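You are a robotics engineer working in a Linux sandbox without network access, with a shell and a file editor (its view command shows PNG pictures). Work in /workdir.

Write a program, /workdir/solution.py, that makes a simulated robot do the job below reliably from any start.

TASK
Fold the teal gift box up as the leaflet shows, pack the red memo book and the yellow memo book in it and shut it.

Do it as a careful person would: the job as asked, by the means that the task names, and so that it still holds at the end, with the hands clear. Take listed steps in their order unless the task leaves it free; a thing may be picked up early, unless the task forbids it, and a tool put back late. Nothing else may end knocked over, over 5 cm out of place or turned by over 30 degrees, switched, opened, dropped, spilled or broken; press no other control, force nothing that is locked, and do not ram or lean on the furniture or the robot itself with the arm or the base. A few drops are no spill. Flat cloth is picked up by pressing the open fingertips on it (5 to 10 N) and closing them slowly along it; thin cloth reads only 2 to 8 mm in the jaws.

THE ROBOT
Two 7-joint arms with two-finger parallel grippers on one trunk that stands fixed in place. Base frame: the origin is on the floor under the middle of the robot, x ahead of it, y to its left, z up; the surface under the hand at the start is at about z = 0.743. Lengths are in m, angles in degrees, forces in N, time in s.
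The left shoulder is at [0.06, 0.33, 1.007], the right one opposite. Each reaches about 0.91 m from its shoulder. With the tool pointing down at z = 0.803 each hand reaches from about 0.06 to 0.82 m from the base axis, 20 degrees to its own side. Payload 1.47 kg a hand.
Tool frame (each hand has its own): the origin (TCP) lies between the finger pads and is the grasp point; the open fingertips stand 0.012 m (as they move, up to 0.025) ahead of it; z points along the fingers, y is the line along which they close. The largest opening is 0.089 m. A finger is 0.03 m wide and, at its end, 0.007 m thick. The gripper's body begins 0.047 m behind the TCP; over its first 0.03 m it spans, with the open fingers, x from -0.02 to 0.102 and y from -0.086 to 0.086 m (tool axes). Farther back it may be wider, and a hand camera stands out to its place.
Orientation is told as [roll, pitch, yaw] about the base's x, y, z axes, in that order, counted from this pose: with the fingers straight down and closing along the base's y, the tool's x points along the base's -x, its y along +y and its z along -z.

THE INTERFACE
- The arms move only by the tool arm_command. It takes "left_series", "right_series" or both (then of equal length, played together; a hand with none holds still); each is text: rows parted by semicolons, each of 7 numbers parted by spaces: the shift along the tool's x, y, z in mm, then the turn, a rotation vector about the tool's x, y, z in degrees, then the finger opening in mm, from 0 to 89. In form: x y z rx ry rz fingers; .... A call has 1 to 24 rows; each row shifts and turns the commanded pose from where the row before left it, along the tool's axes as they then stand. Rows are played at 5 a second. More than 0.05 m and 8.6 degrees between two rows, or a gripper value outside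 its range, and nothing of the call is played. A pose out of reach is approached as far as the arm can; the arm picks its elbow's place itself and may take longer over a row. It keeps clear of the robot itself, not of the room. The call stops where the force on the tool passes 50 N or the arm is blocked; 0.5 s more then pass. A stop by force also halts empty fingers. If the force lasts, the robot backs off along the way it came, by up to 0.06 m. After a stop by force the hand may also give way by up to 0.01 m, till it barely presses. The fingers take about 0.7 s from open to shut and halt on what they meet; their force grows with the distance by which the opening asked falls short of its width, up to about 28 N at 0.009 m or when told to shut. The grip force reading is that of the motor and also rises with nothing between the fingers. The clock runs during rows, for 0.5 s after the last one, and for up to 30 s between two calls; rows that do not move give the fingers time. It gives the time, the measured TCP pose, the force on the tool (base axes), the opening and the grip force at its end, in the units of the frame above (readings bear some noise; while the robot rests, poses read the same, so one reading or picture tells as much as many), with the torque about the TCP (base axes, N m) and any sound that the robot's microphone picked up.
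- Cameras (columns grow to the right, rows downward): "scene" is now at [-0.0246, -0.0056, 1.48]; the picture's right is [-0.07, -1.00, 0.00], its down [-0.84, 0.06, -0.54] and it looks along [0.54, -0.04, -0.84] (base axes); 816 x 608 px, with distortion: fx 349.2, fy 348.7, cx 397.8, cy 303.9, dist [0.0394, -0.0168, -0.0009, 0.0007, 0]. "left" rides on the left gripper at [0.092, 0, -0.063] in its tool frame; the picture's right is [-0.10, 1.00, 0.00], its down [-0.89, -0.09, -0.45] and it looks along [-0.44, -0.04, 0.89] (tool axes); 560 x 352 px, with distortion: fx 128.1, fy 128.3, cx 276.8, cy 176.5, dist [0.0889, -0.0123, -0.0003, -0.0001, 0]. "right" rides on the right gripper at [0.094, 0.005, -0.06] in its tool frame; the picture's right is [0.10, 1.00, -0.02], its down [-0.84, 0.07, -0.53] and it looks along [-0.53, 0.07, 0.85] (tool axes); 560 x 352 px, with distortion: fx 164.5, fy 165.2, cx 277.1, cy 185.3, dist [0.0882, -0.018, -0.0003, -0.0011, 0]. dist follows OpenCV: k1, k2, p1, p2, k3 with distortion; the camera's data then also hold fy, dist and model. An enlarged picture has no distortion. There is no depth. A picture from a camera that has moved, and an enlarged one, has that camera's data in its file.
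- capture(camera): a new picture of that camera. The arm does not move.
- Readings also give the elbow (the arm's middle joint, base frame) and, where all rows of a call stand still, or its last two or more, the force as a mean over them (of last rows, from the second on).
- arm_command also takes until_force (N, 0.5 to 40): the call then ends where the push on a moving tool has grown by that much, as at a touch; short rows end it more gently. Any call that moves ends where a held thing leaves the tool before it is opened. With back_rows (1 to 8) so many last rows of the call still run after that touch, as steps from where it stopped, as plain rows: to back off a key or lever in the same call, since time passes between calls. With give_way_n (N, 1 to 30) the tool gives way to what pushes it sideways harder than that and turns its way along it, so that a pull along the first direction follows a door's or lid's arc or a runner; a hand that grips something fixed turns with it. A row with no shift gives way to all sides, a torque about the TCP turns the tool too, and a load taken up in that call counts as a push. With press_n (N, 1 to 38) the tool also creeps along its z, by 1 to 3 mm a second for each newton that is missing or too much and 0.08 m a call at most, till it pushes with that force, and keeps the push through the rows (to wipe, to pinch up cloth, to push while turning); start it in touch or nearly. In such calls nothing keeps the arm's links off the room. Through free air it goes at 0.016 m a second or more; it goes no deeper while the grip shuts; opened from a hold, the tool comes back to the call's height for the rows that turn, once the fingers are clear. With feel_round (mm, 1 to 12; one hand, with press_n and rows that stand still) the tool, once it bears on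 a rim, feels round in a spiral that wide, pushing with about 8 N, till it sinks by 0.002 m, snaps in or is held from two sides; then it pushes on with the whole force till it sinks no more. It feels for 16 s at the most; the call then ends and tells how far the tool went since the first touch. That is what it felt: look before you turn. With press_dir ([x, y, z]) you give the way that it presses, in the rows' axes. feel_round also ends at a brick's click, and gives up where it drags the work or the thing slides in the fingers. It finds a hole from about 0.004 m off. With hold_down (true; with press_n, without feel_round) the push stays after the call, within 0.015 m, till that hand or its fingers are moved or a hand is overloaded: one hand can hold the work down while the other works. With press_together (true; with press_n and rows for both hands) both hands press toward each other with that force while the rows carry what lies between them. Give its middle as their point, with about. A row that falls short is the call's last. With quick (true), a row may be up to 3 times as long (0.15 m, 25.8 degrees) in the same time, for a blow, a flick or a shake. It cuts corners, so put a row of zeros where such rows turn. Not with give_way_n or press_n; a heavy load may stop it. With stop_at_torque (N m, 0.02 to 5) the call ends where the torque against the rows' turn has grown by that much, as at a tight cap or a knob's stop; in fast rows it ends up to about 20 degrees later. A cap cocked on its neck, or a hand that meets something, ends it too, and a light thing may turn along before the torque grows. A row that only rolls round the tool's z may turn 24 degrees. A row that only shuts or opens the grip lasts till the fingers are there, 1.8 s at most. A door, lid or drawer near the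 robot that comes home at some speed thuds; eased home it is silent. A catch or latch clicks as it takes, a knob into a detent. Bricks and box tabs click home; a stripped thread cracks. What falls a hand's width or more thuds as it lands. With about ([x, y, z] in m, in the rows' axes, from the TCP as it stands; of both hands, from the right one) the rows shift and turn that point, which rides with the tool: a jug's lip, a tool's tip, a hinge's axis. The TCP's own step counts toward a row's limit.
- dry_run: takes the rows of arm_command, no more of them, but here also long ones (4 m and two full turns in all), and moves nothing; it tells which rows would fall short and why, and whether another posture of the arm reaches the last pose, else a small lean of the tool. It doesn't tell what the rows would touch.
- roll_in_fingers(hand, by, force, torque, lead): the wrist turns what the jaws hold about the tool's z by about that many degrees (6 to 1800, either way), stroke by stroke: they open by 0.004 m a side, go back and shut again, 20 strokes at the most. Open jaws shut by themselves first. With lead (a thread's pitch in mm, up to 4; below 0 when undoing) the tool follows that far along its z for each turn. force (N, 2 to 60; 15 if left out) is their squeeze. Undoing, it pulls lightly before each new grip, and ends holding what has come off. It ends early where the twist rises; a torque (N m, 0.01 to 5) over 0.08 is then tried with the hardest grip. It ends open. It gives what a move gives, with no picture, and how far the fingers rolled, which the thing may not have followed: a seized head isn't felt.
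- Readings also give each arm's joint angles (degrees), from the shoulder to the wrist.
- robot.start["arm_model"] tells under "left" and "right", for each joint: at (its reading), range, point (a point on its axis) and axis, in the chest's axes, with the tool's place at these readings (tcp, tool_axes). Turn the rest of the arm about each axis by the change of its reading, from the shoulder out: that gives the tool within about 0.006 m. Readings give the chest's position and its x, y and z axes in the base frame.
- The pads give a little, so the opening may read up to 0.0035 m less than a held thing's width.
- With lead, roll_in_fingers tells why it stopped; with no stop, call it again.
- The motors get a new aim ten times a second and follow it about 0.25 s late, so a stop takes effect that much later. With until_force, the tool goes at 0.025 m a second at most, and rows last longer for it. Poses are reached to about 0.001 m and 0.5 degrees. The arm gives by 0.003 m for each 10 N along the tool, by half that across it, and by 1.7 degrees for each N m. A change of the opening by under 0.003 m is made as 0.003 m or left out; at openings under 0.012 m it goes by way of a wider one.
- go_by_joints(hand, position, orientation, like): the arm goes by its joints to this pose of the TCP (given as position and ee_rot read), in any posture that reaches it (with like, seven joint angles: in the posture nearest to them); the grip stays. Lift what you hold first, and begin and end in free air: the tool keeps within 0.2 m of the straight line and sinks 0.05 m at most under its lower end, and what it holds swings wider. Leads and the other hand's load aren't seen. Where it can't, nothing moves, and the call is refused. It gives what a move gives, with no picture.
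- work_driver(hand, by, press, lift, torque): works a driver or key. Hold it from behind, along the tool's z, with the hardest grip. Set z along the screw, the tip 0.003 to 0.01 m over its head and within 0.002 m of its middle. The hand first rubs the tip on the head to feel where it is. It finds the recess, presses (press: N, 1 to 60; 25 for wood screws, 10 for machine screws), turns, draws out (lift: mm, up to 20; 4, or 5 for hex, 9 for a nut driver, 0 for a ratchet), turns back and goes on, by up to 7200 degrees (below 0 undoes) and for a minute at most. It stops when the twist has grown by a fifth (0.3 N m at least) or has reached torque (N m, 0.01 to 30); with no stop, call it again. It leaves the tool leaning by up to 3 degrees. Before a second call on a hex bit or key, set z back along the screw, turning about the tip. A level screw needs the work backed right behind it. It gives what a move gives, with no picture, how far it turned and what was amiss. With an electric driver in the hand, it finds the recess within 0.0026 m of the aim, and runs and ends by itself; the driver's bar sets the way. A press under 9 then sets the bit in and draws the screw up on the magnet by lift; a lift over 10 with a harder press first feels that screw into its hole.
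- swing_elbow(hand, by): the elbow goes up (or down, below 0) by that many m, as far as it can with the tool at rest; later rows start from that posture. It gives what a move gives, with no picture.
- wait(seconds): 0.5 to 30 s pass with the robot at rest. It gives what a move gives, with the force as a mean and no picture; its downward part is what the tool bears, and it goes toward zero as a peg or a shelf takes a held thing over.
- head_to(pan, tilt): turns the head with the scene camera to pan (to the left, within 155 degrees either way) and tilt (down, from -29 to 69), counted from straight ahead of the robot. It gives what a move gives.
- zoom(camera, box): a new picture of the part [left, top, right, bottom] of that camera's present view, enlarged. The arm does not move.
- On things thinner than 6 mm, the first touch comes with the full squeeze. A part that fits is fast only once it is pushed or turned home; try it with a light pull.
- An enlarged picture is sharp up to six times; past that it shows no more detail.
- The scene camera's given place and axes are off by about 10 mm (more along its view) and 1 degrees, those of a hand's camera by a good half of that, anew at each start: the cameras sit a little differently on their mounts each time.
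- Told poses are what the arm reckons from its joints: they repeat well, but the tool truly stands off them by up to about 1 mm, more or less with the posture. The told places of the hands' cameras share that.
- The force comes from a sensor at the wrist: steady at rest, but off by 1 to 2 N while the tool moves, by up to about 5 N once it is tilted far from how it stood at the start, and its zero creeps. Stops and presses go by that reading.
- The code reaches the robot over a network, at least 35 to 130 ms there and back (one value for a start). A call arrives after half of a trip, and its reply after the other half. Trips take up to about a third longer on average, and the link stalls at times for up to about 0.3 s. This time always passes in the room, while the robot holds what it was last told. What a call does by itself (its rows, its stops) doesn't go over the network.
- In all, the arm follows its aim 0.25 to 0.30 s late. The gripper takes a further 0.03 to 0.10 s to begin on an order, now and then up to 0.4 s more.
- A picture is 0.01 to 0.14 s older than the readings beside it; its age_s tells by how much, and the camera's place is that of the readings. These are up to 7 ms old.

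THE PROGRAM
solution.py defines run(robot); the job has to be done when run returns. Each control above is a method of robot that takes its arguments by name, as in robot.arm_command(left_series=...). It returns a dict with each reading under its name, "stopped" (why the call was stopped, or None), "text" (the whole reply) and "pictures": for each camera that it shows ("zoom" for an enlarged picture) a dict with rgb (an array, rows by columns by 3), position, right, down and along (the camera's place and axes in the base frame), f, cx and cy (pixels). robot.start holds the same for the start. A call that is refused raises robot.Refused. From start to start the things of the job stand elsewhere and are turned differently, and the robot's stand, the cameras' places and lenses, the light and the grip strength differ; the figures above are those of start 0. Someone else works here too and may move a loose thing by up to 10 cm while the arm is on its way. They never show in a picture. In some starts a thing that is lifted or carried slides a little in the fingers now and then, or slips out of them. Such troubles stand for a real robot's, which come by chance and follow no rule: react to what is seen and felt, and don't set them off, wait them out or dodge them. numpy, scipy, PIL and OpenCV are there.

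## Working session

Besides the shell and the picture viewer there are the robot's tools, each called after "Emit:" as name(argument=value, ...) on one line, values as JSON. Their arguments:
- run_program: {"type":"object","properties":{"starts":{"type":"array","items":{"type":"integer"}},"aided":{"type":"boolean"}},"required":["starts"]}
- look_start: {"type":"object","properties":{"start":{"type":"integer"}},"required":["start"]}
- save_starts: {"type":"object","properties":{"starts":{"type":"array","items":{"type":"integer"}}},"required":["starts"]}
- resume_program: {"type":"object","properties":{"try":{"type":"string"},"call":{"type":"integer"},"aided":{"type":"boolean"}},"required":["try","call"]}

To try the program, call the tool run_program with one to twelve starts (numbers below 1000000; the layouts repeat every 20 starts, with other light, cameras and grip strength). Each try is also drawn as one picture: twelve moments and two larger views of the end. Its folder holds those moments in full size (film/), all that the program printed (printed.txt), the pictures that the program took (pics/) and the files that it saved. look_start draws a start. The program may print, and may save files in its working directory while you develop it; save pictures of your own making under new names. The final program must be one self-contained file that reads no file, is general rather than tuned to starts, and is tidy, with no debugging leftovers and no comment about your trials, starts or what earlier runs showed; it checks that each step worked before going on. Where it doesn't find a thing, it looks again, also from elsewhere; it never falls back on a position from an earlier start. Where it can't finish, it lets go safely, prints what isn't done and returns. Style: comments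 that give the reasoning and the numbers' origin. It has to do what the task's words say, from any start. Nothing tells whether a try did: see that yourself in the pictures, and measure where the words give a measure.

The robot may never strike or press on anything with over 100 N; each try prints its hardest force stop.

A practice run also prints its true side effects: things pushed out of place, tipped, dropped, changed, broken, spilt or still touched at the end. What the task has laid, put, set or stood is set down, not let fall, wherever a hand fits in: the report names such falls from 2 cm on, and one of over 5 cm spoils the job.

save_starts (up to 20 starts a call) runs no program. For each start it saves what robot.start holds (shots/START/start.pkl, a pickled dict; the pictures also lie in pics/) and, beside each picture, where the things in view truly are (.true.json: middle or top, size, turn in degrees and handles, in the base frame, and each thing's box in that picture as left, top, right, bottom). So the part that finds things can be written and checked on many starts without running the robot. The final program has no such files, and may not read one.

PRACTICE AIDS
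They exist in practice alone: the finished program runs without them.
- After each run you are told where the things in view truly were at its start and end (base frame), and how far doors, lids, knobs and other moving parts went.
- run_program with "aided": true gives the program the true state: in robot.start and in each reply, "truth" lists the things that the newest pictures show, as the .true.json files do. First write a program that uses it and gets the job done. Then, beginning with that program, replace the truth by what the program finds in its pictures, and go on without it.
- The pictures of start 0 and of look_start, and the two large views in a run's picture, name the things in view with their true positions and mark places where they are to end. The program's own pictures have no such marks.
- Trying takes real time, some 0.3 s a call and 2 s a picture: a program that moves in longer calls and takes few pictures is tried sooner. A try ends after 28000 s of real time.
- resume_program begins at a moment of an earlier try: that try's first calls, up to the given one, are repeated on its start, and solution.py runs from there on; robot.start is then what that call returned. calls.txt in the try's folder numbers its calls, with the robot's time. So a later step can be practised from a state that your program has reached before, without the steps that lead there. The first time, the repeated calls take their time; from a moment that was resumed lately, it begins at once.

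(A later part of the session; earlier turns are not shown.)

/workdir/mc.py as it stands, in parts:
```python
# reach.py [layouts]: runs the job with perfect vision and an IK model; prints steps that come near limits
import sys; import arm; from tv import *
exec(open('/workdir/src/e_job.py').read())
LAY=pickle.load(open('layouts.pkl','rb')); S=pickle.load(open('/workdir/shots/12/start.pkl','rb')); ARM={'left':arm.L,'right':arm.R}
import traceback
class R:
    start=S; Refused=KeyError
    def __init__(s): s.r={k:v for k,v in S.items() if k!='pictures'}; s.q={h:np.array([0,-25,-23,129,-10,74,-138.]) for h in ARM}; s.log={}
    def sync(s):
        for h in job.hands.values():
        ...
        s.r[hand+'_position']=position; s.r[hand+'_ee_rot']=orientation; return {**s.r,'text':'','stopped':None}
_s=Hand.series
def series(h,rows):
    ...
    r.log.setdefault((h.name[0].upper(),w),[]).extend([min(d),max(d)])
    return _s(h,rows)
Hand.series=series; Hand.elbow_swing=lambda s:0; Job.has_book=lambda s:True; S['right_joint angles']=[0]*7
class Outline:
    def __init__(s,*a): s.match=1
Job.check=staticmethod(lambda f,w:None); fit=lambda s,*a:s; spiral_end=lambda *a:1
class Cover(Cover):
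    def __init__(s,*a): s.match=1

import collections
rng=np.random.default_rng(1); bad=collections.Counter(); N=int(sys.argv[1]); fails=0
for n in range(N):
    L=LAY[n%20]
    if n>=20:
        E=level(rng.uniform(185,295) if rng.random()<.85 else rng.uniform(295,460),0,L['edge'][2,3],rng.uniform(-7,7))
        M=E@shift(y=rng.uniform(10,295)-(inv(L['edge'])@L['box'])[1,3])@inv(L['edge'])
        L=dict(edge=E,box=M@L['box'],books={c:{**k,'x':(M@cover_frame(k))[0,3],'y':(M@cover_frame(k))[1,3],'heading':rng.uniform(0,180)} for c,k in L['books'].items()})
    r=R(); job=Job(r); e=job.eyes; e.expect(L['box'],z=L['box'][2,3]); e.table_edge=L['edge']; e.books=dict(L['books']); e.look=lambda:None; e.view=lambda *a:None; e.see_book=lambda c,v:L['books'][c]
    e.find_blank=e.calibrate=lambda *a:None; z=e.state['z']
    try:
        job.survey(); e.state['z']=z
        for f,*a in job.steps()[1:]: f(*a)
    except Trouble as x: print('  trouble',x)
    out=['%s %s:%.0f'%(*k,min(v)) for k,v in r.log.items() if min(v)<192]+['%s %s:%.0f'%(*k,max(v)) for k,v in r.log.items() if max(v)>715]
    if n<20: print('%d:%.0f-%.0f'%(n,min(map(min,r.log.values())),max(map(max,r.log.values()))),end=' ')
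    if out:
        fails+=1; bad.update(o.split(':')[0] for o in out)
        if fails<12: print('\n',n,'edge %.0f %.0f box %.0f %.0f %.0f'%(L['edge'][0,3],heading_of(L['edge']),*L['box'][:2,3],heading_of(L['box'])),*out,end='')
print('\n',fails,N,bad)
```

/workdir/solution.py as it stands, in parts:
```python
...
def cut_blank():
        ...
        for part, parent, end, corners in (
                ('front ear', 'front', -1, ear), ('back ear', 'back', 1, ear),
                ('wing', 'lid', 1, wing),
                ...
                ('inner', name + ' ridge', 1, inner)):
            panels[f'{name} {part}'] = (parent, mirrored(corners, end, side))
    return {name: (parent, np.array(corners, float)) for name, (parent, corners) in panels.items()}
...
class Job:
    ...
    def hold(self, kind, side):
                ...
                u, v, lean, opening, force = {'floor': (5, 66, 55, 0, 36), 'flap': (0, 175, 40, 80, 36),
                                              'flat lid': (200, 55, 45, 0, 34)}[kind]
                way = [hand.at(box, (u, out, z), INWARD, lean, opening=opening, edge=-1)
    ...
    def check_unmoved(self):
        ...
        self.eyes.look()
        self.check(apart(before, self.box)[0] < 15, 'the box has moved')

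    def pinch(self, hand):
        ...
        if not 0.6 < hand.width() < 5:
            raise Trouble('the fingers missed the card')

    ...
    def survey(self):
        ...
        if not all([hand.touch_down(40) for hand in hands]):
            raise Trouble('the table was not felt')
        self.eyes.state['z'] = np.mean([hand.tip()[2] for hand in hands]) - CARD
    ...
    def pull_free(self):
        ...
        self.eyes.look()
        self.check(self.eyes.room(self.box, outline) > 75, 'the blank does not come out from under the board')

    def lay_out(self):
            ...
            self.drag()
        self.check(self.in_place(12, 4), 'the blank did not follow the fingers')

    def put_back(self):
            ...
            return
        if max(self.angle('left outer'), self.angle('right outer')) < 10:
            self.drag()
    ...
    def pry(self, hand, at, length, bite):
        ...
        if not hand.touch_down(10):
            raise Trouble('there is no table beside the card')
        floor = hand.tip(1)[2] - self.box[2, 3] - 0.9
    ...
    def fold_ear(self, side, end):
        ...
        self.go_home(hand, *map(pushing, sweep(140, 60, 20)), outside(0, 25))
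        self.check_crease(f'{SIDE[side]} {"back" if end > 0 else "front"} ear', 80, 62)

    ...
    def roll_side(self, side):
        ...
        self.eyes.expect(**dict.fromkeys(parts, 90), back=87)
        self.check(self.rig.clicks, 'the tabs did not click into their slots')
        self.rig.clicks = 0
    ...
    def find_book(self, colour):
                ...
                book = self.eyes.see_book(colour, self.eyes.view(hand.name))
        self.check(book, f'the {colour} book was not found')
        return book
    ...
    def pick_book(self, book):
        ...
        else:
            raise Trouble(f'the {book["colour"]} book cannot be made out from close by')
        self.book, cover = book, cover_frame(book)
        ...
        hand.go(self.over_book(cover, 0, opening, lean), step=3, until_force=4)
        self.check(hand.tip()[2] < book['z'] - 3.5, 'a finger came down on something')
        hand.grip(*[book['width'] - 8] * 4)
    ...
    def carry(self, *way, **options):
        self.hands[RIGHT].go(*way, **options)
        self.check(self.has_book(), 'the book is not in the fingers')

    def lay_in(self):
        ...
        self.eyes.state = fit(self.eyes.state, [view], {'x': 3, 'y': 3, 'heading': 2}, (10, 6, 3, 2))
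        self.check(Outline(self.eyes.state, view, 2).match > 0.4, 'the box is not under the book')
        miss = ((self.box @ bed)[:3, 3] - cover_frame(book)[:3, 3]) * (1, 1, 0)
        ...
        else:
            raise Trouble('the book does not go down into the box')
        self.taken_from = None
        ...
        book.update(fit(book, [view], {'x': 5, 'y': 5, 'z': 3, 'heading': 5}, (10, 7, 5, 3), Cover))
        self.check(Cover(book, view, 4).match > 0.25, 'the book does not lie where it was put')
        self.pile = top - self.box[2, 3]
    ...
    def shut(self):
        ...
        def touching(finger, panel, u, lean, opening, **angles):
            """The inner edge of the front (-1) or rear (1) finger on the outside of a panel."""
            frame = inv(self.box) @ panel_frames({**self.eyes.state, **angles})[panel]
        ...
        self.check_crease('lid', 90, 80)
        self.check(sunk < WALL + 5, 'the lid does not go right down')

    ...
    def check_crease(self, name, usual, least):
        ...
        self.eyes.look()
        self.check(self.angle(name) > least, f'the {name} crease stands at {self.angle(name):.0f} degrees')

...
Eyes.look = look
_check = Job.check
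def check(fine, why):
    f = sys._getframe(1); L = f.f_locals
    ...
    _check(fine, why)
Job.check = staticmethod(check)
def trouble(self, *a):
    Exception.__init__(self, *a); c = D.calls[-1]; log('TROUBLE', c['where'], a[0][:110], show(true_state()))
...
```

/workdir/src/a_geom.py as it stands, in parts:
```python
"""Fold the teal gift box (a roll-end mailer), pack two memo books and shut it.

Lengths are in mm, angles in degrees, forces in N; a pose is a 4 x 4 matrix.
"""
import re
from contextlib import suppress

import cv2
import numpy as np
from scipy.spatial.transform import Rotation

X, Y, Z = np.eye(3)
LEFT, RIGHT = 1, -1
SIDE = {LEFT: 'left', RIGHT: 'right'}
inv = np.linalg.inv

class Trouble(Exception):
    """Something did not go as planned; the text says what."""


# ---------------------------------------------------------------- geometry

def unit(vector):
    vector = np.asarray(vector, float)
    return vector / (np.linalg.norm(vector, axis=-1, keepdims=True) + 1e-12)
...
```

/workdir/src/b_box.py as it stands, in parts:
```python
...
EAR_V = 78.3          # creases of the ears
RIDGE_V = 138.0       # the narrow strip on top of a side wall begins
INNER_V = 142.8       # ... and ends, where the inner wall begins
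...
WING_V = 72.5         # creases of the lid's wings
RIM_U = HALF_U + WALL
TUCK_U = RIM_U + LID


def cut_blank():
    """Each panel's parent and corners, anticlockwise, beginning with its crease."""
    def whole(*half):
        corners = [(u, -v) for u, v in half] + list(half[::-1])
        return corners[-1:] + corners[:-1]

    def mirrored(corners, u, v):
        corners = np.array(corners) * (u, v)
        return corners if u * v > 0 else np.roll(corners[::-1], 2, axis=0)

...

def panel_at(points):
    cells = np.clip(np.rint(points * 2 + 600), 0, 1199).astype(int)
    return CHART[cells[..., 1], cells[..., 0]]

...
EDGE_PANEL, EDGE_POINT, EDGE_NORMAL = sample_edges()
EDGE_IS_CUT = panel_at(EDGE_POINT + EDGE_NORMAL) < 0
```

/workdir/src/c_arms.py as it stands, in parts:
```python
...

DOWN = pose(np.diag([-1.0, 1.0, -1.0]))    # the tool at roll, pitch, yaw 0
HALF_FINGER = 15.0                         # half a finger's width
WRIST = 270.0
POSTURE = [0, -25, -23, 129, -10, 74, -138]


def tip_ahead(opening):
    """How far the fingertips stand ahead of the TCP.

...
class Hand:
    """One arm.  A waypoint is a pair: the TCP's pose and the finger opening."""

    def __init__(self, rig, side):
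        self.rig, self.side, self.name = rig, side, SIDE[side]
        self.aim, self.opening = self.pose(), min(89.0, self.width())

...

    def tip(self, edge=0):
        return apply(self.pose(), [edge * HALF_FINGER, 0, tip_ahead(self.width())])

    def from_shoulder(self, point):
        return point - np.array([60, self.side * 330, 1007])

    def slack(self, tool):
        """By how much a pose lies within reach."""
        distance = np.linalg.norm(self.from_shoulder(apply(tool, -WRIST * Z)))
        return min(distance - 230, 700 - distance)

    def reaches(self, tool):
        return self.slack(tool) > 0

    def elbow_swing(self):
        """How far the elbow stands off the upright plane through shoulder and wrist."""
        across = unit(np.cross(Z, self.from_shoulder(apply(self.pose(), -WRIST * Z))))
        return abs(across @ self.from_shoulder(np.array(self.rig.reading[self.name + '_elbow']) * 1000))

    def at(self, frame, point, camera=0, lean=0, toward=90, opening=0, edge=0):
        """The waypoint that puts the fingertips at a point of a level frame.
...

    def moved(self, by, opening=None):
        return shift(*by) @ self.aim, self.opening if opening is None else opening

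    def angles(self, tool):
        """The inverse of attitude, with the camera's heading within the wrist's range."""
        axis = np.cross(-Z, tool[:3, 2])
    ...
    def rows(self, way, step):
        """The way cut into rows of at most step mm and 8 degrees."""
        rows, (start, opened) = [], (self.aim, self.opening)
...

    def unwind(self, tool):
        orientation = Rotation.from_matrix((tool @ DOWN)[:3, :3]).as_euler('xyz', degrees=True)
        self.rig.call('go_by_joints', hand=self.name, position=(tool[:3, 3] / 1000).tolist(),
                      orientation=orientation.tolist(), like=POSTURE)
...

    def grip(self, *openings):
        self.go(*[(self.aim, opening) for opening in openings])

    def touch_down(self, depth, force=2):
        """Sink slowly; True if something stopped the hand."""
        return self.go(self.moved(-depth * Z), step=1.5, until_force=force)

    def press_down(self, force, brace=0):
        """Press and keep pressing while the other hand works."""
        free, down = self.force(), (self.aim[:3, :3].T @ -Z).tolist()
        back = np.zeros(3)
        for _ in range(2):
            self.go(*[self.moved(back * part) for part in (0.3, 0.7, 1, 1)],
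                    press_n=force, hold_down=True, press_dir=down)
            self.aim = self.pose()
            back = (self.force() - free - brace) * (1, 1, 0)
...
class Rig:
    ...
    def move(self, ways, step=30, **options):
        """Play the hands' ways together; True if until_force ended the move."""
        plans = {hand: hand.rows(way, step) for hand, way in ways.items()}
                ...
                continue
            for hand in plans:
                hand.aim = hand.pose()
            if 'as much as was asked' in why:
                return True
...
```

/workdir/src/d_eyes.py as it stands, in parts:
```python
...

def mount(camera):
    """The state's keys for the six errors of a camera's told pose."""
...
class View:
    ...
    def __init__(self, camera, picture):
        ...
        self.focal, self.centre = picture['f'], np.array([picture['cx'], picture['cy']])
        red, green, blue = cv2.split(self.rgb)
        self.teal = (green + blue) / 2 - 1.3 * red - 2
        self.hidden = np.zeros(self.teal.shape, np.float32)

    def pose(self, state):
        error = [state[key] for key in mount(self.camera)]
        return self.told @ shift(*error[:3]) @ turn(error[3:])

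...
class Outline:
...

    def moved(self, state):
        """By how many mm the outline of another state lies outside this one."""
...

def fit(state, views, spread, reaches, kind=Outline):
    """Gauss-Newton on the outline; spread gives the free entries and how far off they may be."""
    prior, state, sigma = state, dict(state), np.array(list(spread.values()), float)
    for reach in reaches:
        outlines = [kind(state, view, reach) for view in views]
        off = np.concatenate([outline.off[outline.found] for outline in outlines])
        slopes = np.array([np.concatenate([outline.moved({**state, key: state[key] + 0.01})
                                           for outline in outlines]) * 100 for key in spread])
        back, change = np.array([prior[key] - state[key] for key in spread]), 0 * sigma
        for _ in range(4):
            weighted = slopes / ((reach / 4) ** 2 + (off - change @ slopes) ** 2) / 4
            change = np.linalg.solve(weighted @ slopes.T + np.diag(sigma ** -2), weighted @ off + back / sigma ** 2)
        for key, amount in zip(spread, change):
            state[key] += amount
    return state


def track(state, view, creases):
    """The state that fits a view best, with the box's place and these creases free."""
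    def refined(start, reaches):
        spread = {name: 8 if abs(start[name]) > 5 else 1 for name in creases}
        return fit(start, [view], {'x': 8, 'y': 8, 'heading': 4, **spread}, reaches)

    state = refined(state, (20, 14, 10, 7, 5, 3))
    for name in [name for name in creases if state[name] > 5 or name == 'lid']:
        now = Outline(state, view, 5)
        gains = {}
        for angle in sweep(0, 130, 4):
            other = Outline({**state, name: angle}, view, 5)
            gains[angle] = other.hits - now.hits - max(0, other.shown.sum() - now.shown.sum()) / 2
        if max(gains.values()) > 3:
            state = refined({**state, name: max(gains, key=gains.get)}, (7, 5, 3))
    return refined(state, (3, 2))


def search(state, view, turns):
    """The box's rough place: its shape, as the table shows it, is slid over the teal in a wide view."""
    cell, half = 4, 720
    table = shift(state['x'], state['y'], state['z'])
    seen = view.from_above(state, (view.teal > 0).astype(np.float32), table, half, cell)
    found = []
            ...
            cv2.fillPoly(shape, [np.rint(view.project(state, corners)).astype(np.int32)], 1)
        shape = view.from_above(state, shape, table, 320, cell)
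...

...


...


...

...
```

```bash
cd /workdir && python3 - <<'E'
from ed import *
between(J,"        for left in sweep(120, 400, 5):","    def in_place",'''        for left in sweep(120 + max(400 - edge[0, 3] - depth, 0), 400, 5):
            place = edge @ shift(depth, left)
            if self.eyes.room(place, on_table) > 100 and self.eyes.room(place, low) > 60:
                break
        else:
            raise Trouble('there is no room to fold the box')
        for _ in range(5):
            if np.linalg.norm(self.hands[LEFT].from_shoulder(apply(place, (-195, -25, 290)))) < 180:
                place = place @ turn(5 * Z)
        return place

''')
sub(J,"""        depth = (inv(self.eyes.table_edge) @ box)[0, 3]
""","""        box = pose(self.eyes.table_edge[:3, :3], box[:3, 3])
        depth = (inv(self.eyes.table_edge) @ box)[0, 3]
""")
sub(J,"return max([(u, v) for v in (165, 135, 105) for u in (-30, 0, 30)], key=margin)","return max([(u, v) for v in (165, 135, 105) for u in (-30, 0, 30)] + [(-80, 105)], key=margin)")
sub(J,"""        for camera in (-150, -75, 0):
            self.rig.move({hand: [hand.at(shift(*self.box[:3, 3]), (10, 170, 170), camera)] for hand in hands})
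""","""        x, y, z = self.box[:3, 3]
        for camera in (-150, -75, 0):
            self.rig.move({hand: [hand.at(shift(min(x, 500), y, z), (10, 170, 170), camera)] for hand in hands})
""")
sub(J,"hand.at(shift(*self.box[:3, 3]), (20, 240, 140), 0, 45)]\n                       for hand in hands})","hand.at(shift(x, y, z), (20, 240, 140), 0, 45)]\n                       for hand in hands})")
E
sed -i 's/min(v)<192/min(v)<170/' mc.py; python3 mc.py 320
```

```text
0:218-618 1:188-635 2:223-648 3:243-625 4:183-690 5:238-617 6:254-610 7:207-563 8:194-613 9:227-563 10:241-691 11:194-614 12:253-589 13:191-685 14:211-606 15:258-694 16:228-584 17:210-584 18:351-694 19:314-696 
 29 edge 194 5 box 304 266 33 L raise_front.pry:169
 42 edge 423 4 box 562 237 22 R pack.pick_book:833 R pack.carry:817
 85 edge 255 -2 box 410 287 -25 R roll_side:719
 110 edge 444 3 box 558 209 -4 R pack.pick_book:872 R pack.carry:859
 117 edge 446 2 box 571 294 -1 R pack.pick_book:797 R pack.carry:781
 122 edge 447 6 box 583 194 24 R pack.pick_book:856 R pack.carry:841
 175 edge 441 7 box 606 304 22 R survey:724 R lay_out.drag:726 R pack.pick_book:744 R pack.carry:727
 203 edge 408 3 box 572 304 -9 R pack.pick_book:776 R pack.carry:762
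 265 edge 256 0 box 402 295 -23 R roll_side:722
 283 edge 424 0 box 602 165 -11 R pack.pick_book:734 R pack.carry:720
 310 edge 286 1 box 406 246 -6 R pack.pick_book:745 R pack.carry:729
 11 320 Counter({'R pack.pick_book': 8, 'R pack.carry': 8, 'R roll_side': 2, 'L raise_front.pry': 1, 'R survey': 1, 'R lay_out.drag': 1})
```

```bash
cd /workdir && cp -r src src_precomment && python3 - <<'E'
s=open('mc.py').read()
s=s.replace("    return _s(h,rows)","    t=_s(h,rows); FP.append(np.array([[*T[:3].ravel(),w] for T,w in rows])); return t").replace("_s=Hand.series","_s=Hand.series; FP=[]; sys.argv[1:]=['10']")
s=s.replace("exec(open('/workdir/src/e_job.py').read())","""exec(open('/workdir/src/e_job.py').read())
V=load('074_start61'); W=[m for m in V if 'after' in m][::6]
print('track',[round(float(sum(track(m['state'],mk(m),['front','back','lid','tuck','left wing']).values())),2) for m in W])
st=W[0]['state']; print('search',search(V[0]['state'],mk(V[0]),sweep(-30,30))['x'],find_table_edge(st,mk(V[0]))[0,3])
for c in ('red','yellow'):
    b=spot_book(st,mk(V[1]),c,(520,-100)); b=fit(b,[mk(V[1])],{'x':5,'y':5,'heading':8,'length':5,'width':4},(7,5,3),Cover); print(c,round(b['x']+b['y']+b['heading']+b['width'],3),spiral_end(b,mk(V[1])))
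""")
s=s.replace("    if n<20: print(","    print(n,len(FP),sum(map(len,FP)),round(sum(np.abs(f).sum() for f in FP),1),end=' | '); FP.clear()\n    if 0: print(")
open('fp.py','w').write(s)
E
python3 fp.py | tee /tmp/fp0.txt; cp /tmp/fp0.txt fp0.txt
```

```text
track [1379.28, 1534.4, 1858.21, 2164.89, 2421.64, 2592.62]
search 310.0 214.47597527321102
red 530.091 1
yellow 476.388 1
0 203 2162 3111959.6 | 1 202 2173 3177055.6 | 2 202 2180 3200511.9 | 3 202 2160 3145356.5 | 4 202 2185 3309197.1 | 5 211 2245 3243010.1 | 6 201 2140 3117138.8 | 7 201 2161 3019093.2 | 8 202 2173 3223686.0 | 9 211 2239 3164370.8 | 
 0 10 Counter()
```

```bash
cd /workdir && python3 - <<'E'
from ed import *
G='/workdir/src/a_geom.py'; B='/workdir/src/b_box.py'
between(G,'"""Fold the teal gift box','import re','''"""Fold the teal gift box (a roll-end mailer), pack two memo books and shut it.

The folds follow the leaflet: front and back wall, the four ears, the outer
side walls, the inner walls rolled in till their tabs click, the lid's wings
and tuck flap, the lid.  The books go in as soon as the tray stands, because
folded wings hang over it and would keep the hand out.

The blank is light and slides, so one hand always holds it while the other
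folds.  A jointed model of the blank is fitted to a picture after each step;
that gives the box's place and each crease's angle, and so tells whether the
step worked.  A step that did not is done again from what is seen.

Lengths are in mm, angles in degrees, forces in N; a pose is a 4 x 4 matrix.
"""
''')
sub(G,"LEFT, RIGHT = 1, -1\n","LEFT, RIGHT = 1, -1       # the sign of y on that side\n")
sub(G,'''the text says what."""
''','''the text says what."""


def check(fine, otherwise):
    if not fine:
        raise Trouble(otherwise)
''')
sub(B,"RIM_U = HALF_U + WALL\nTUCK_U = RIM_U + LID\n","RIM_U = HALF_U + WALL     # crease of the lid\nTUCK_U = RIM_U + LID      # crease of the tuck flap\n")
import re
s=open(B).read(); s=re.sub(r'(?m)^([A-Z_]+ = [\d.]+) +#',lambda m:m[1].ljust(26)+'#',s); s=s.replace("the narrow strip on top of a side wall begins","the ridge, a narrow strip on top of a side wall, begins"); open(B,'w').write(s)
sub(B,"    def whole(*half):\n","    def whole(*half):\n        \"\"\"A panel on the middle line, from its left half.\"\"\"\n")
sub(B,"    def mirrored(corners, u, v):\n","    def mirrored(corners, u, v):\n        \"\"\"The same panel at another end or side, still anticlockwise from its crease.\"\"\"\n")
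sub(B,"def panel_at(points):\n","def panel_at(points):\n    \"\"\"The index of the panel at these points of the flat blank, or -1 beside it.\"\"\"\n")
sub(B,"EDGE_IS_CUT = panel_at(EDGE_POINT + EDGE_NORMAL) < 0\n","EDGE_IS_CUT = panel_at(EDGE_POINT + EDGE_NORMAL) < 0      # as against a crease\n")

between(A,"DOWN = pose(np.diag","def tip_ahead",'''DOWN = pose(np.diag([-1.0, 1.0, -1.0]))       # the tool at roll, pitch, yaw 0
HALF_FINGER = 15.0                            # a finger is 30 mm wide
SHOULDER = np.array([60, 330, 1007])          # the left one, as the robot's data give it
WRIST = 270.0                                 # behind the TCP, by the arm model
POSTURE = [0, -25, -23, 129, -10, 74, -138]   # joints with the elbow up and the wrist well bent


''')
between(A,"    def tip(self, edge=0):","    def elbow_swing",'''    def tip(self, edge=0):
        """Where the fingertips are; for edge, see at."""
        return apply(self.pose(), [edge * HALF_FINGER, 0, tip_ahead(self.width())])

    def from_shoulder(self, point):
        return point - SHOULDER * (1, self.side, 1)

    def slack(self, tool):
        """By how much a pose lies within easy reach.

        By the arm model, the elbow keeps clear of both its stops while the
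        wrist is 230 to 700 mm from the shoulder.
        """
        distance = np.linalg.norm(self.from_shoulder(apply(tool, -WRIST * Z)))
        return min(distance - 230, 700 - distance)

    def reaches(self, tool):
        return self.slack(tool) > 0

''')
between(A,"    def elbow_swing(self):","    def at(self",'''    def is_wound_up(self):
        """The robot places the elbow itself, and may let it wander toward the joints' limits.

        That shows as an elbow half an upper arm off the upright plane through
        shoulder and wrist, or as a first joint past 100 of its 175 degrees.
        """
        reading = self.rig.reading
        across = unit(np.cross(Z, self.from_shoulder(apply(self.pose(), -WRIST * Z))))
        swing = across @ self.from_shoulder(np.array(reading[self.name + '_elbow']) * 1000)
        return abs(swing) > 150 or abs(reading[self.name + '_joint angles'][0]) > 100

''')
sub(A,'''    """One arm.  A waypoint is a pair: the TCP's pose and the finger opening."""''','''    """One arm.  A waypoint is a pair: the TCP's pose and the finger opening.

    Rows add to the pose last commanded, not to the one measured, so that pose
    is kept as aim.
    """''')
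sub(A,"    def moved(self, by, opening=None):\n        return shift(*by) @ self.aim, self.opening if opening is None else opening","    def moved(self, by):\n        \"\"\"The present waypoint, shifted along the base's axes.\"\"\"\n        return shift(*by) @ self.aim, self.opening")
sub(A,'''"""The inverse of attitude, with the camera's heading within the wrist's range."""''','''"""The inverse of attitude.

        The camera's heading is cut behind the hand's outer side, where the
        wrist's range ends, so that turns always take the way that it can go.
        """''')
sub(A,'"""The way cut into rows of at most step mm and 8 degrees."""','"""The way cut into rows of at most step mm and 8 of the 8.6 degrees allowed."""')
sub(A,"    def unwind(self, tool):\n","    def unwind(self, tool):\n        \"\"\"Go to a pose in free air and arrive in the working posture.\"\"\"\n")
sub(A,"    def grip(self, *openings):\n","    def grip(self, *openings):\n        \"\"\"One row for each opening; repeats give the fingers time.\"\"\"\n")
sub(A,'"""Sink slowly; True if something stopped the hand."""','"""Sink at 7.5 mm a second, as a stop comes 0.3 s late; True if something was touched."""')
between(A,"    def press_down(self","        free, down",'''    def press_down(self, force, brace=0):
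        """Press and keep pressing while the other hand works.

        The loaded arm bends away from its shoulder and drags at the card with
        all the friction that the table has.  So the hand then draws back, by
        its stiffness of about 1 N a mm, till it feels only the force brace.
        """
''')
sub(A,'''"""Play the hands' ways together; True if until_force ended the move."""''','''"""Play the hands' ways together, 24 rows a call; True if until_force ended the move."""''')
sub(A,"""            for hand in plans:
                hand.aim = hand.pose()
            if 'as much""","""            for hand in plans:
                hand.aim = hand.pose()      # as the robot does after a stop
            if 'as much""")

# ---- seeing
sub(EY,"""        red, green, blue = cv2.split(self.rgb)
        self.teal""","""        # Above zero on the card, in light or shade; below it on wood and on grey.
        red, green, blue = cv2.split(self.rgb)
        self.teal""")
sub(EY,"    def pose(self, state):\n","    def pose(self, state):\n        \"\"\"The camera's told pose, put right by the errors of its mount.\"\"\"\n")
between(EY,"class Outline:","    def moved(self, state):",'''class Outline:
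    """Where a state says that teal should end in a view, and how far off it really does.

    The edge is looked for within reach mm of each sample.  match is the share
    of the samples that should show which have found it.
    """

    def __init__(self, state, view, reach):
        frames = np.array(list(panel_frames(state).values()))
        eye = view.pose(state)[:3, 3]
        eyes = np.einsum('kji,kj->ki', frames[:, :3, :3], eye - frames[:, :3, 3])     # as each panel sees it
        self.view, self.faces = view, np.sign(eyes[EDGE_PANEL, 2])
        points = edge_points(state, self.faces)
        distance = np.linalg.norm(points - eye, axis=1)
        self.pixels = view.project(state, points)
        self.scale = view.focal / max(np.median((points - eye) @ view.told[:3, 2]), 50)     # pixels a mm
        along = np.einsum('nij,nj->ni', frames[EDGE_PANEL, :3, :2], EDGE_NORMAL[:, ::-1] * (-1, 1))
        along = unit(view.project(state, points + along) - self.pixels)
        self.normals = along[:, ::-1] * (-1, 1) * self.faces[:, None]

        def depth(pixels):
            """How far off another panel than the sample's own shows at these pixels."""
            rays = view.rays(state, pixels) @ frames[:, :3, :3]
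            far = -eyes[:, None, 2] / (rays[..., 2] + 1e-12)
            hit = panel_at(eyes[:, None, :2] + far[..., None] * rays[..., :2])
            own = np.arange(len(frames))[:, None]
            return np.where((hit == own) & (own != EDGE_PANEL), far, np.inf).min(axis=0)

        # In front of another panel an edge shows only by its brown cut face,
        # and only if that is over a pixel wide.  Ears vanish in a rolled wall.
        toward = (eyes[EDGE_PANEL, :2] - EDGE_POINT) / distance[:, None]
        brown = EDGE_IS_CUT & ((toward * EDGE_NORMAL).sum(axis=1) * CARD * self.scale > 1.5)
        free = np.isinf(depth(self.pixels + 2.5 * self.scale * self.normals))
        covered = (depth(self.pixels) < distance - 3) | (sample(view.hidden, self.pixels[None], 1)[0] > 0)
        buried = np.array([name.endswith('ear') and state[name.split()[0] + ' inner'] > 45
                           for name in PANELS])
        self.shown = (free | brown) & ~covered & ~buried[EDGE_PANEL]

        self.off = self.nearest_ends(int(reach * self.scale + 1)) / self.scale
        self.found = self.shown & np.isfinite(self.off)
        self.hits = np.sum(1 - np.abs(self.off[self.found]) / reach)
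        self.match = self.found.sum() / max(self.shown.sum(), 1)

    def nearest_ends(self, reach):
        """How many pixels outside each sample the teal ends; infinite where it doesn't.

        An edge is blurred over up to 4 pixels each way.  It is put halfway
        between the colours on its two sides, so that a colour cast cannot shift it.
        """
        offsets = np.arange(-reach, reach + 1)
        lines = [self.pixels[:, None] + (offsets[:, None] + out) * self.normals[:, None] for out in (-4, 0, 4)]
        within, teal, beyond = (sample(self.view.teal, line, 1) for line in lines)
        teal -= np.where((within > 0) & (beyond < 0), (within + beyond) / 2, 0)
        inside, outside = teal[:, :-1], teal[:, 1:]
        ends = offsets[:-1] + inside / (inside - outside + 1e-9)
        ends = np.where((inside > 0) & (outside <= 0), ends, np.inf)
        return ends[np.arange(len(ends)), np.abs(ends).argmin(axis=1)]

''')
between(EY,"def fit(state","def search",'''def fit(state, views, spread, reaches, kind=Outline):
    """Gauss-Newton on the outline, one round for each of the narrowing reaches.

    spread names the free entries and how far off they may be.  Samples that
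    lie more than a quarter of the reach off count less and less (Cauchy
    weights), and as neighbours err alike, four of them count as one.
    """
    prior, state, sigma = state, dict(state), np.array(list(spread.values()), float)
    for reach in reaches:
        outlines = [kind(state, view, reach) for view in views]
        off = np.concatenate([outline.off[outline.found] for outline in outlines])
        slopes = np.array([np.concatenate([outline.moved({**state, key: state[key] + 0.01})
                                           for outline in outlines]) * 100 for key in spread])
        back, change = np.array([prior[key] - state[key] for key in spread]), 0 * sigma
        for _ in range(4):
            weighted = slopes / ((reach / 4) ** 2 + (off - change @ slopes) ** 2) / 4
            change = np.linalg.solve(weighted @ slopes.T + np.diag(sigma ** -2),
                                     weighted @ off + back / sigma ** 2)
        for key, amount in zip(spread, change):
            state[key] += amount
    return state


def track(state, view, creases):
    """The state that fits a view best, with the box's place and these creases free."""
    def refined(start, reaches):
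        spread = {name: 8 if abs(start[name]) > 5 else 1 for name in creases}     # untouched ones stay flat
        return fit(start, [view], {'x': 8, 'y': 8, 'heading': 4, **spread}, reaches)

    # A fold that has failed lies too far off for the fit.  So each folded
    # crease is also swung through its range, and takes another angle where
    # that explains clearly more of the outline.
    state = refined(state, (20, 14, 10, 7, 5, 3))
    for name in [name for name in creases if state[name] > 5 or name == 'lid']:
        now = Outline(state, view, 5)
        gains = {}
        for angle in sweep(0, 130, 4):
            other = Outline({**state, name: angle}, view, 5)
            gains[angle] = other.hits - now.hits - max(0, other.shown.sum() - now.shown.sum()) / 2
        if max(gains.values()) > 3:
            state = refined({**state, name: max(gains, key=gains.get)}, (7, 5, 3))
    return refined(state, (3, 2))


''')
sub(EY,'''"""The box's rough place: its shape, as the table shows it, is slid over the teal in a wide view."""
    cell, half = 4, 720''','''"""The box's rough place: its shape, cast on the table, is slid over the teal in a wide view."""
    cell, half = 4, 720       # takes in all that the arms can reach''')
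between(EY,"        shape = view.from_above(state, shape, table, 320, cell)","        guess.update(x=",'''        shape = view.from_above(state, shape, table, 320, cell)     # the blank ends 270 mm from its origin
        shape = 3 * shape - 2 * cv2.dilate(shape, np.ones((13, 13)))      # teal round it counts against
        merits = cv2.filter2D(seen, -1, shape, borderType=cv2.BORDER_CONSTANT)
        _, merit, _, (column, row) = cv2.minMaxLoc(merits)
''')
sub(EY,'''"""A frame on the table's front edge: the line where bright wood gives way to the dark floor."""''','''"""A frame on the table's front edge: the line where bright wood gives way to the dark floor.

    The contrast is capped, so that a line counts by its length and not by a few
    dark spots; the second, nearer comparison makes the peak sharp.
    """''')
sub(EY,"def cover_colour(view, colour):\n","def cover_colour(view, colour):\n    \"\"\"How red or how yellow each pixel is.\"\"\"\n")
sub(EY,"def cover_frame(book):\n","def cover_frame(book):\n    \"\"\"The middle of a book's upper cover, with x along its length.\"\"\"\n")
sub(EY,"    ALONG = np.linspace(-0.4, 0.4, 12)\n","    ALONG = np.linspace(-0.4, 0.4, 12)        # short of the corners\n")
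sub(EY,"        fall = colour[:, :-8] - colour[:, 8:]\n","        fall = colour[:, :-8] - colour[:, 8:]     # over 2 mm\n")
sub(EY,"0.1 * np.median(colour[:, 0]))\n","0.1 * np.median(colour[:, 0]))     # more than grain\n")
sub(EY,'''"""The best place for a cover: a frame of its colour with less of it both inside and outside."""''','''"""A first guess at a book, as a state like that of the box.

    Wood is yellowish too, but only a cover is a frame of its colour, round a
    picture, with less of the colour both inside and outside.  Covers measure
    about 84 x 55 mm and lie 25 mm up: 9 of the board and 16 of the book.
    """''')

open(K,'w').write('''class Eyes:
    """What is known of the box, the table and the books, kept up by looking."""

    def __init__(self, rig):
        self.rig = rig
        # The search is centred on the space in front of the robot, at the table's nominal height.
        self.state = {'x': 450.0, 'y': 0.0, 'z': 743.0, 'heading': 0.0}
        self.creases = [name for name in PANELS if name != 'floor']       # those that can still move
        self.state.update({name: 0.0 for name in self.creases})
        self.whole = {camera: View(camera, picture) for camera, picture in rig.reading['pictures'].items()}
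        self.table_edge, self.books = None, {}

    def box(self):
        return level(*[self.state[key] for key in ('x', 'y', 'z', 'heading')])

    def expect(self, box=None, **angles):
        """What a move should have brought about; the next fit begins there."""
        if box is not None:
            self.state.update(x=box[0, 3], y=box[1, 3], heading=heading_of(box))
        self.state.update(angles)

    def view(self, camera, points=None):
        """A new picture; that of the scene camera can be cut down to some points."""
        whole = self.whole[camera]
        low, high = np.zeros(2), np.array(whole.teal.shape[::-1])
        if points is not None:
            pixels = whole.project(self.state, points)
            low, high = np.clip([pixels.min(axis=0) - 20, pixels.max(axis=0) + 20], low, high)
        reply = self.rig.call('zoom', camera=camera, box=[int(number) for number in (*low, *high)])
        view = View(camera, reply['pictures']['zoom'])
        if camera == 'scene':
            for hand in self.rig.hands.values():
                self.mark_hidden(view, hand)
        return view

    def mark_hidden(self, view, hand):
        """Cover a hand with balls in its tool frame: the fingers, the body, the camera and the rear block."""
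        balls = [(0, side * (hand.width() / 2 + y), z, radius) for side in (1, -1)
                 for y, z, radius in ((3, 12, 20), (8, -12, 22), (18, -38, 26))]
        balls += [(0, 0, z, 54) for z in sweep(-80, -280, 25)]
        balls += [(92, 0, -63, 25), (70, 0, -85, 16), (-70, 0, -110, 36)]
        for *centre, radius in balls:
            centre = apply(hand.pose(), centre)
            size = radius * view.focal / apply(inv(view.told), centre)[2]
            cv2.circle(view.hidden, view.project(self.state, centre).astype(int).tolist(), int(size), 1, -1)

    def box_view(self):
        return self.view('scene', edge_points({**self.state, 'lid': 0}, 0 * EDGE_PANEL))

    def table_view(self):
        """The part of the table from which the right hand can fetch a book."""
        return self.view('scene', [(x, y, self.state['z']) for x in (280, 800) for y in (-440, 320)])

    def find_blank(self):
        """Find the flat blank, turning the head if need be; gives the picture that shows it."""
        self.state.update({key: 0.0 for camera in self.whole for key in mount(camera)})
        for pan in (None, 0, 30, -30):
            if pan is not None:
                self.rig.call('head_to', pan=pan, tilt=55)
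                reply = self.rig.call('capture', camera='scene')
                self.whole['scene'] = View('scene', reply['pictures']['scene'])
            view = self.view('scene')
            state = search(self.state, view, sweep(-180, 175))
            state = fit(state, [view], {'x': 20, 'y': 20, 'z': 10, 'heading': 5}, (12, 8, 5, 4))
            if Outline(state, view, 4).match > GOOD_MATCH:
                self.state = state
                return view
        raise Trouble('the flat box was not found')

    def calibrate(self, views, wide, z_spread):
        """Fit the blank's place and the cameras' mounts to all views at once.

        The spreads are the stated errors: 10 mm (more along the view) and 1
        degree for the scene camera, a good half of that for a hand's.
        """
        spread = {'x': 30, 'y': 30, 'z': z_spread, 'heading': 3}
        for camera in self.whole:
            errors = np.array([10, 10, 15, 1, 1, 1]) * (1 if camera == 'scene' else 0.6)
            spread.update(zip(mount(camera), errors))
        state = fit(self.state, views, spread, (60, 45, 30, 20, 12, 8, 5, 3, 2, 2))
        check(min(Outline(state, view, 3).match for view in views) > GOOD_MATCH,
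              'the cameras disagree about the box')
        self.state, self.table_edge = state, find_table_edge(state, wide)

    def look(self):
        """Bring the box's state up to date.  If it fits poorly, the box may have been moved: search anew."""
        for _ in range(2):
            view = self.box_view()
            state = track(self.state, view, self.creases)
            if Outline(state, view, 2).match < 0.8:
                self.state = search(self.state, self.view('scene'), sweep(-60, 60))
                view = self.box_view()
                state = max(state, track(self.state, view, self.creases),
                            key=lambda guess: Outline(guess, view, 2).hits)
            if Outline(state, view, 2).match > GOOD_MATCH:
                self.state = state
                return
        raise Trouble('the box cannot be made out')

    def see_book(self, colour, view):
        """The book, if about two of its four edges show in this view."""
        book = spot_book(self.state, view, colour, (540, -60))        # the middle of table_view
        book = fit(book, [view], {'x': 5, 'y': 5, 'heading': 8, 'length': 5, 'width': 4}, (7, 5, 3), Cover)
        if Cover(book, view, 4).match < 0.45:
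            return None
        self.books[colour] = book
        return book

    def room(self, frame, points):
        """How near these points of a frame come to the middle of a book that is still to be packed."""
        return min([np.linalg.norm(apply(frame, points)[:, :2] - (book['x'], book['y']), axis=1).min()
                    for book in self.books.values()], default=np.inf)


''')
sub(EY,"def mount(camera):","""GOOD_MATCH = 0.6      # share of the outline that has to be found; over the dark floor or under a board it isn't


def mount(camera):""")
E
tail -c 200 src/b_box.py | cat -A | tail -4; tail -n 3 src/c_arms.py | cat -A
```

```text
EDGE_PANEL, EDGE_POINT, EDGE_NORMAL = sample_edges()$
EDGE_IS_CUT = panel_at(EDGE_POINT + EDGE_NORMAL) < 0      # as against a crease$
$
$
        return False$
$
$
```

```bash
cd /workdir && cat > src/e_job.py <<'E'
# ---------------------------------------------------------------- the job
# Measured on this card: a crease that is held for 8 s keeps about 0.6 of its
# fold, and a longer hold adds nothing; so a right angle takes a fold of about
# 147 degrees.  Friction is 0.5 between finger and card and 0.35 between card
# and table, so a fingertip that presses on the blank takes it along.
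# Open fingers yield to a push from the side, so the jaws push shut.

DWELL = 8             # seconds
LOW = 52              # lean of a hand that pushes from the side; past 55 the forearm nears the table
INWARD = -90          # camera heading: toward the other hand
BOARD = 100           # the books' board ends within this of the middle of a book
ATTEMPTS = 4          # at each step
BOOKS = ('red', 'yellow')


class Job:
    def __init__(self, robot):
        self.rig = Rig(robot)
        self.hands = self.rig.hands
        self.eyes = Eyes(self.rig)
        self.place = None         # where the box is to be worked on
        self.holding = None       # kind and side of the present hold
        self.book = None          # the book that is being packed
        self.taken_from = None    # the hand's pose as it gripped that book
        self.packed = []
        self.pile = CARD          # how high the next book will lie
        self.failures = 0         # of the present step

    @property
    def box(self):
        return self.eyes.box()

    def angle(self, name):
        return self.eyes.state[name]

    def check_crease(self, name, expected, least):
        self.eyes.expect(**{name: expected})
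        self.eyes.look()
        check(self.angle(name) > least, f'the {name} crease stands at {self.angle(name):.0f} degrees')

    def check_unmoved(self):
        before = self.box
        self.eyes.look()
        check(apart(before, self.box)[0] < HALF_FINGER, 'the box has moved')

    # ---- resting and holding

    def home(self, hand):
        """Beside the box, above the books and leaning out of the scene camera's sight of it."""
        return hand.at(self.place, (-10, 260, 140), 0, 45)

    def aside(self, hand):
        """High and far out: the whole table shows, and there is room to change posture."""
        return hand.at(shift(z=self.box[2, 3]), (380, 500, 260), -120)

    def go_home(self, hand, *way):
        hand.go(*way, self.home(hand))
        if apart(hand.aim, hand.pose())[0] > 3:       # nothing bends the arm here, so the aim has drifted
            hand.aim = hand.pose()
        if hand.is_wound_up():
            hand.unwind(self.aside(hand)[0])
            hand.go(self.home(hand))

    def back_out(self):
        """Free both hands from wherever a step broke off, the one that holds the box last."""
        if self.place is None:
            for hand in self.hands.values():
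                hand.lift(max(self.box[2, 3] + 100 - hand.tip()[2], 0))
            return
        holder = self.holding[1] if self.holding else LEFT
        for hand in self.hands[-holder], self.hands[holder]:
            if hand.side == holder:
                self.let_go()
            hand.aim = hand.pose()
            if apart(hand.aim, self.home(hand)[0])[0] > 30:
                if hand.side == RIGHT and self.has_book():
                    self.set_book_back()
                if hand.width() > CARD / 3:
                    hand.grip(*[min(hand.width() + 16, 89)] * 3)
                with suppress(Trouble):       # back along the fingers, as far as the arm can
                    hand.go((hand.aim @ shift(z=-110), hand.opening), step=10)
            try:
                self.go_home(hand)
            except Trouble:
                hand.unwind(self.aside(hand)[0])
                self.go_home(hand)

    def hold(self, kind, side):
        """Hold the box with one hand, by what is at hand at this stage.

        The upright front 'wall' and 'lid' are pinched.  The 'floor', a side
        'flap', the 'flat lid' and the front wall's 'rim' are pressed down.
        """
        if self.holding == (kind, side):
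            return
        if self.holding:
            self.let_go()
            self.check_unmoved()
        hand, box = self.hands[side], self.box
        if kind in ('wall', 'lid'):
            grip = self.wall_grip(hand, box, self.angle('front')) if kind == 'wall' else self.lid_grip(hand)
            hand.go((grip @ shift(z=-120), 36), (grip, 36))
            self.holding = kind, side
            self.pinch(hand)
        else:
            if kind == 'rim':
                way = [hand.at(box, (-62, v, z), 0, LOW) for v, z in ((160, 100), (45, 80), (45, 68))]
                force = 20        # holds against 7 N; folding the lid takes 4
            else:
                # Nearly the 38 N that the robot allows, as prying pushes with 12 N.
                # On a flap there is room for open fingers, which also stop it turning.
                u, v, lean, opening, force = {'floor': (5, 66, 55, 0, 36), 'flap': (0, 175, 40, 80, 36),
                                              'flat lid': (200, 55, 45, 0, 34)}[kind]
                way = [hand.at(box, (u, out, z), INWARD, lean, opening=opening, edge=-1)
                       for out, z in ((230, 110), (v, 50), (v, 8))]
            hand.go(*way)
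            self.holding = kind, side
            hand.touch_down(15)
            hand.press_down(force, brace=4 * box[:3, 0] if kind == 'floor' else 0)    # against the prying
        self.check_unmoved()

    def let_go(self):
        if not self.holding:
            return
        (kind, side), self.holding = self.holding, None
        hand = self.hands[side]
        if kind in ('wall', 'lid'):
            hand.grip(14, 20, 20)
            hand.aim = hand.pose()        # any stop of the other hand has reset this one's aim too
            hand.go((hand.aim @ shift(z=-110), 20))
        else:
            hand.lift(25)
            across = self.box[:3, 1]      # leave sideways, along the walls that now stand
            away = across @ (self.home(hand)[0] - hand.aim)[:3, 3]
            hand.go(hand.moved(away * across + 40 * Z))
        self.go_home(hand)

    @staticmethod
    def pinch(hand):
        hand.grip(*sweep(hand.opening, 13, 8), 0, 0, 0)       # gently, but under 12 mm it takes one step
        check(CARD / 3 < hand.width() < 5, 'the fingers missed the card')

    def wall_grip(self, hand, box, angle):
        """On the front wall between its notch and its ear, and above any packed book."""
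        wall = box @ turn((angle - 90) * Y, (-HALF_U, 0, 0))
        return hand.at(wall, (-HALF_U, 38, 39) if self.packed else (-HALF_U, 35, 33), INWARD, 35)[0]

    def lid_frame(self):
        """On the middle of the lid's crease, with z up the open lid."""
        return panel_frames(self.eyes.state)['lid'] @ shift(RIM_U) @ turn(90 * Y)

    def lid_grip(self, hand):
        """Slantwise through the corner between the wing and the tuck flap."""
        return hand.at(self.lid_frame(), (0, 60, 66), INWARD, 48)[0]

    # ---- getting ready

    def survey(self):
        """Find the blank to a millimetre, and the table and the books.

        The scene camera alone is 10 mm off.  A hand camera's error turns with
        the hand, so views under three headings tell it from the blank's place.
        Heights are what cameras tell worst, so the table's is taken by touch.
        """
        hands = self.hands.values()
        for hand in hands:
            hand.unwind(self.aside(hand)[0])
        wide, table = self.eyes.find_blank(), self.eyes.table_view()
        views = [self.eyes.box_view()]
        x, y, z = self.box[:3, 3]
        above = shift(min(x, 500), y, z)      # no farther than both upright hands reach
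        for camera in (-150, -75, 0):
            self.rig.move({hand: [hand.at(above, (10, 170, 170), camera)] for hand in hands})
            views += [self.eyes.view(hand.name) for hand in hands]
        self.eyes.calibrate(views, wide, z_spread=20)
        self.rig.move({hand: [hand.at(self.box, (*self.flap_spot(hand, self.box), 20))] for hand in hands})
        check(all([hand.touch_down(40) for hand in hands]), 'the table was not felt')
        self.eyes.state['z'] = np.mean([hand.tip()[2] for hand in hands]) - CARD
        self.rig.move({hand: [hand.moved(60 * Z), hand.at(shift(x, y, z), (20, 240, 140), 0, 45)]
                       for hand in hands})
        self.eyes.calibrate(views + [self.eyes.box_view()], wide, z_spread=0.01)
        for colour in BOOKS:
            if not self.eyes.see_book(colour, table):
                self.find_book(colour)
        self.place = self.work_place()

    def flap_spot(self, hand, *places):
        """A spot on this hand's side of the blank, over the table and within reach in all these places."""
        def margin(spot):
            tools = [hand.at(place, (*spot, 0))[0] for place in places]
            depths = [(inv(self.eyes.table_edge) @ tool)[0, 3] - HALF_FINGER - 20 for tool in tools]
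            return min(0, *map(hand.slack, tools), *depths)
        return max([(u, v) for v in (165, 135, 105) for u in (-30, 0, 30)] + [(-80, 105)], key=margin)

    def work_place(self):
        """Square to the table, and as near to (420, 120), where both arms work best, as the board allows."""
        edge = self.eyes.table_edge
        # Nearer, no table is left in front of the front wall to pry on;
        # farther, the tuck flap nears the leaflet, 490 mm behind the edge.
        depth = np.clip(420 - edge[0, 3], 135, 185)
        # The blank's right half with the prying finger has to clear the board,
        # the body of the low right hand only the books.
        on_table = [(-110, -130, 0), (-55, -203, 0), (0, -243, 0), (55, -203, 0), (130, -125, 0),
                    (200, -125, 0), (266, -70, 0)]
        low = [(u, -238, 0) for u in sweep(-120, 120, 20)]
        # Close to the robot, the low left wrist has to pass outside its own shoulder.
        for left in sweep(120 + max(400 - edge[0, 3] - depth, 0), 400, 5):
            place = edge @ shift(depth, left)
            if self.eyes.room(place, on_table) > BOARD and self.eyes.room(place, low) > 60:
                break
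        else:
            raise Trouble('there is no room to fold the box')
        # While it pries, that wrist leans toward the robot; turn it past the shoulder.
        for _ in range(5):
            if np.linalg.norm(self.hands[LEFT].from_shoulder(apply(place, (-195, -25, 290)))) < 180:
                place = place @ turn(5 * Z)
        return place

    def in_place(self, distance, angle):
        return np.all(np.less(apart(self.box, self.place), (distance, angle)))

    def lay_out(self):
        if not self.in_place(10, 3):
            self.drag()
        check(self.in_place(12, 4), 'the blank did not follow the fingers')

    def put_back(self):
        """Fetch the box back if it has been pushed, or moved by someone, out of easy reach."""
        if self.place is None or self.in_place(30, 8):
            return
        if max(self.angle('left outer'), self.angle('right outer')) < 10:
            self.drag()
        elif self.angle('lid') < 15:
            self.slide(LEFT)

    def slide(self, side):
        """Take the box to its place by the front wall, and keep that wall nearly upright."""
        self.hold('wall', side)
        hand = self.hands[side]
        hand.go((self.wall_grip(hand, self.place, 88) @ shift(z=2), 0), step=8)       # 2 mm press it down
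        self.eyes.expect(self.place, front=88)
        self.eyes.look()

    def drag(self):
        """Take the blank to its place with a fingertip on each side flap."""
        self.let_go()
        self.pull_free()
        start, place, hands = self.box, self.place, self.hands.values()
        # Turn it at that end of its way which is farther from the board.
        shifted, turned = pose(start[:3, :3], place[:3, 3]), pose(place[:3, :3], start[:3, 3])
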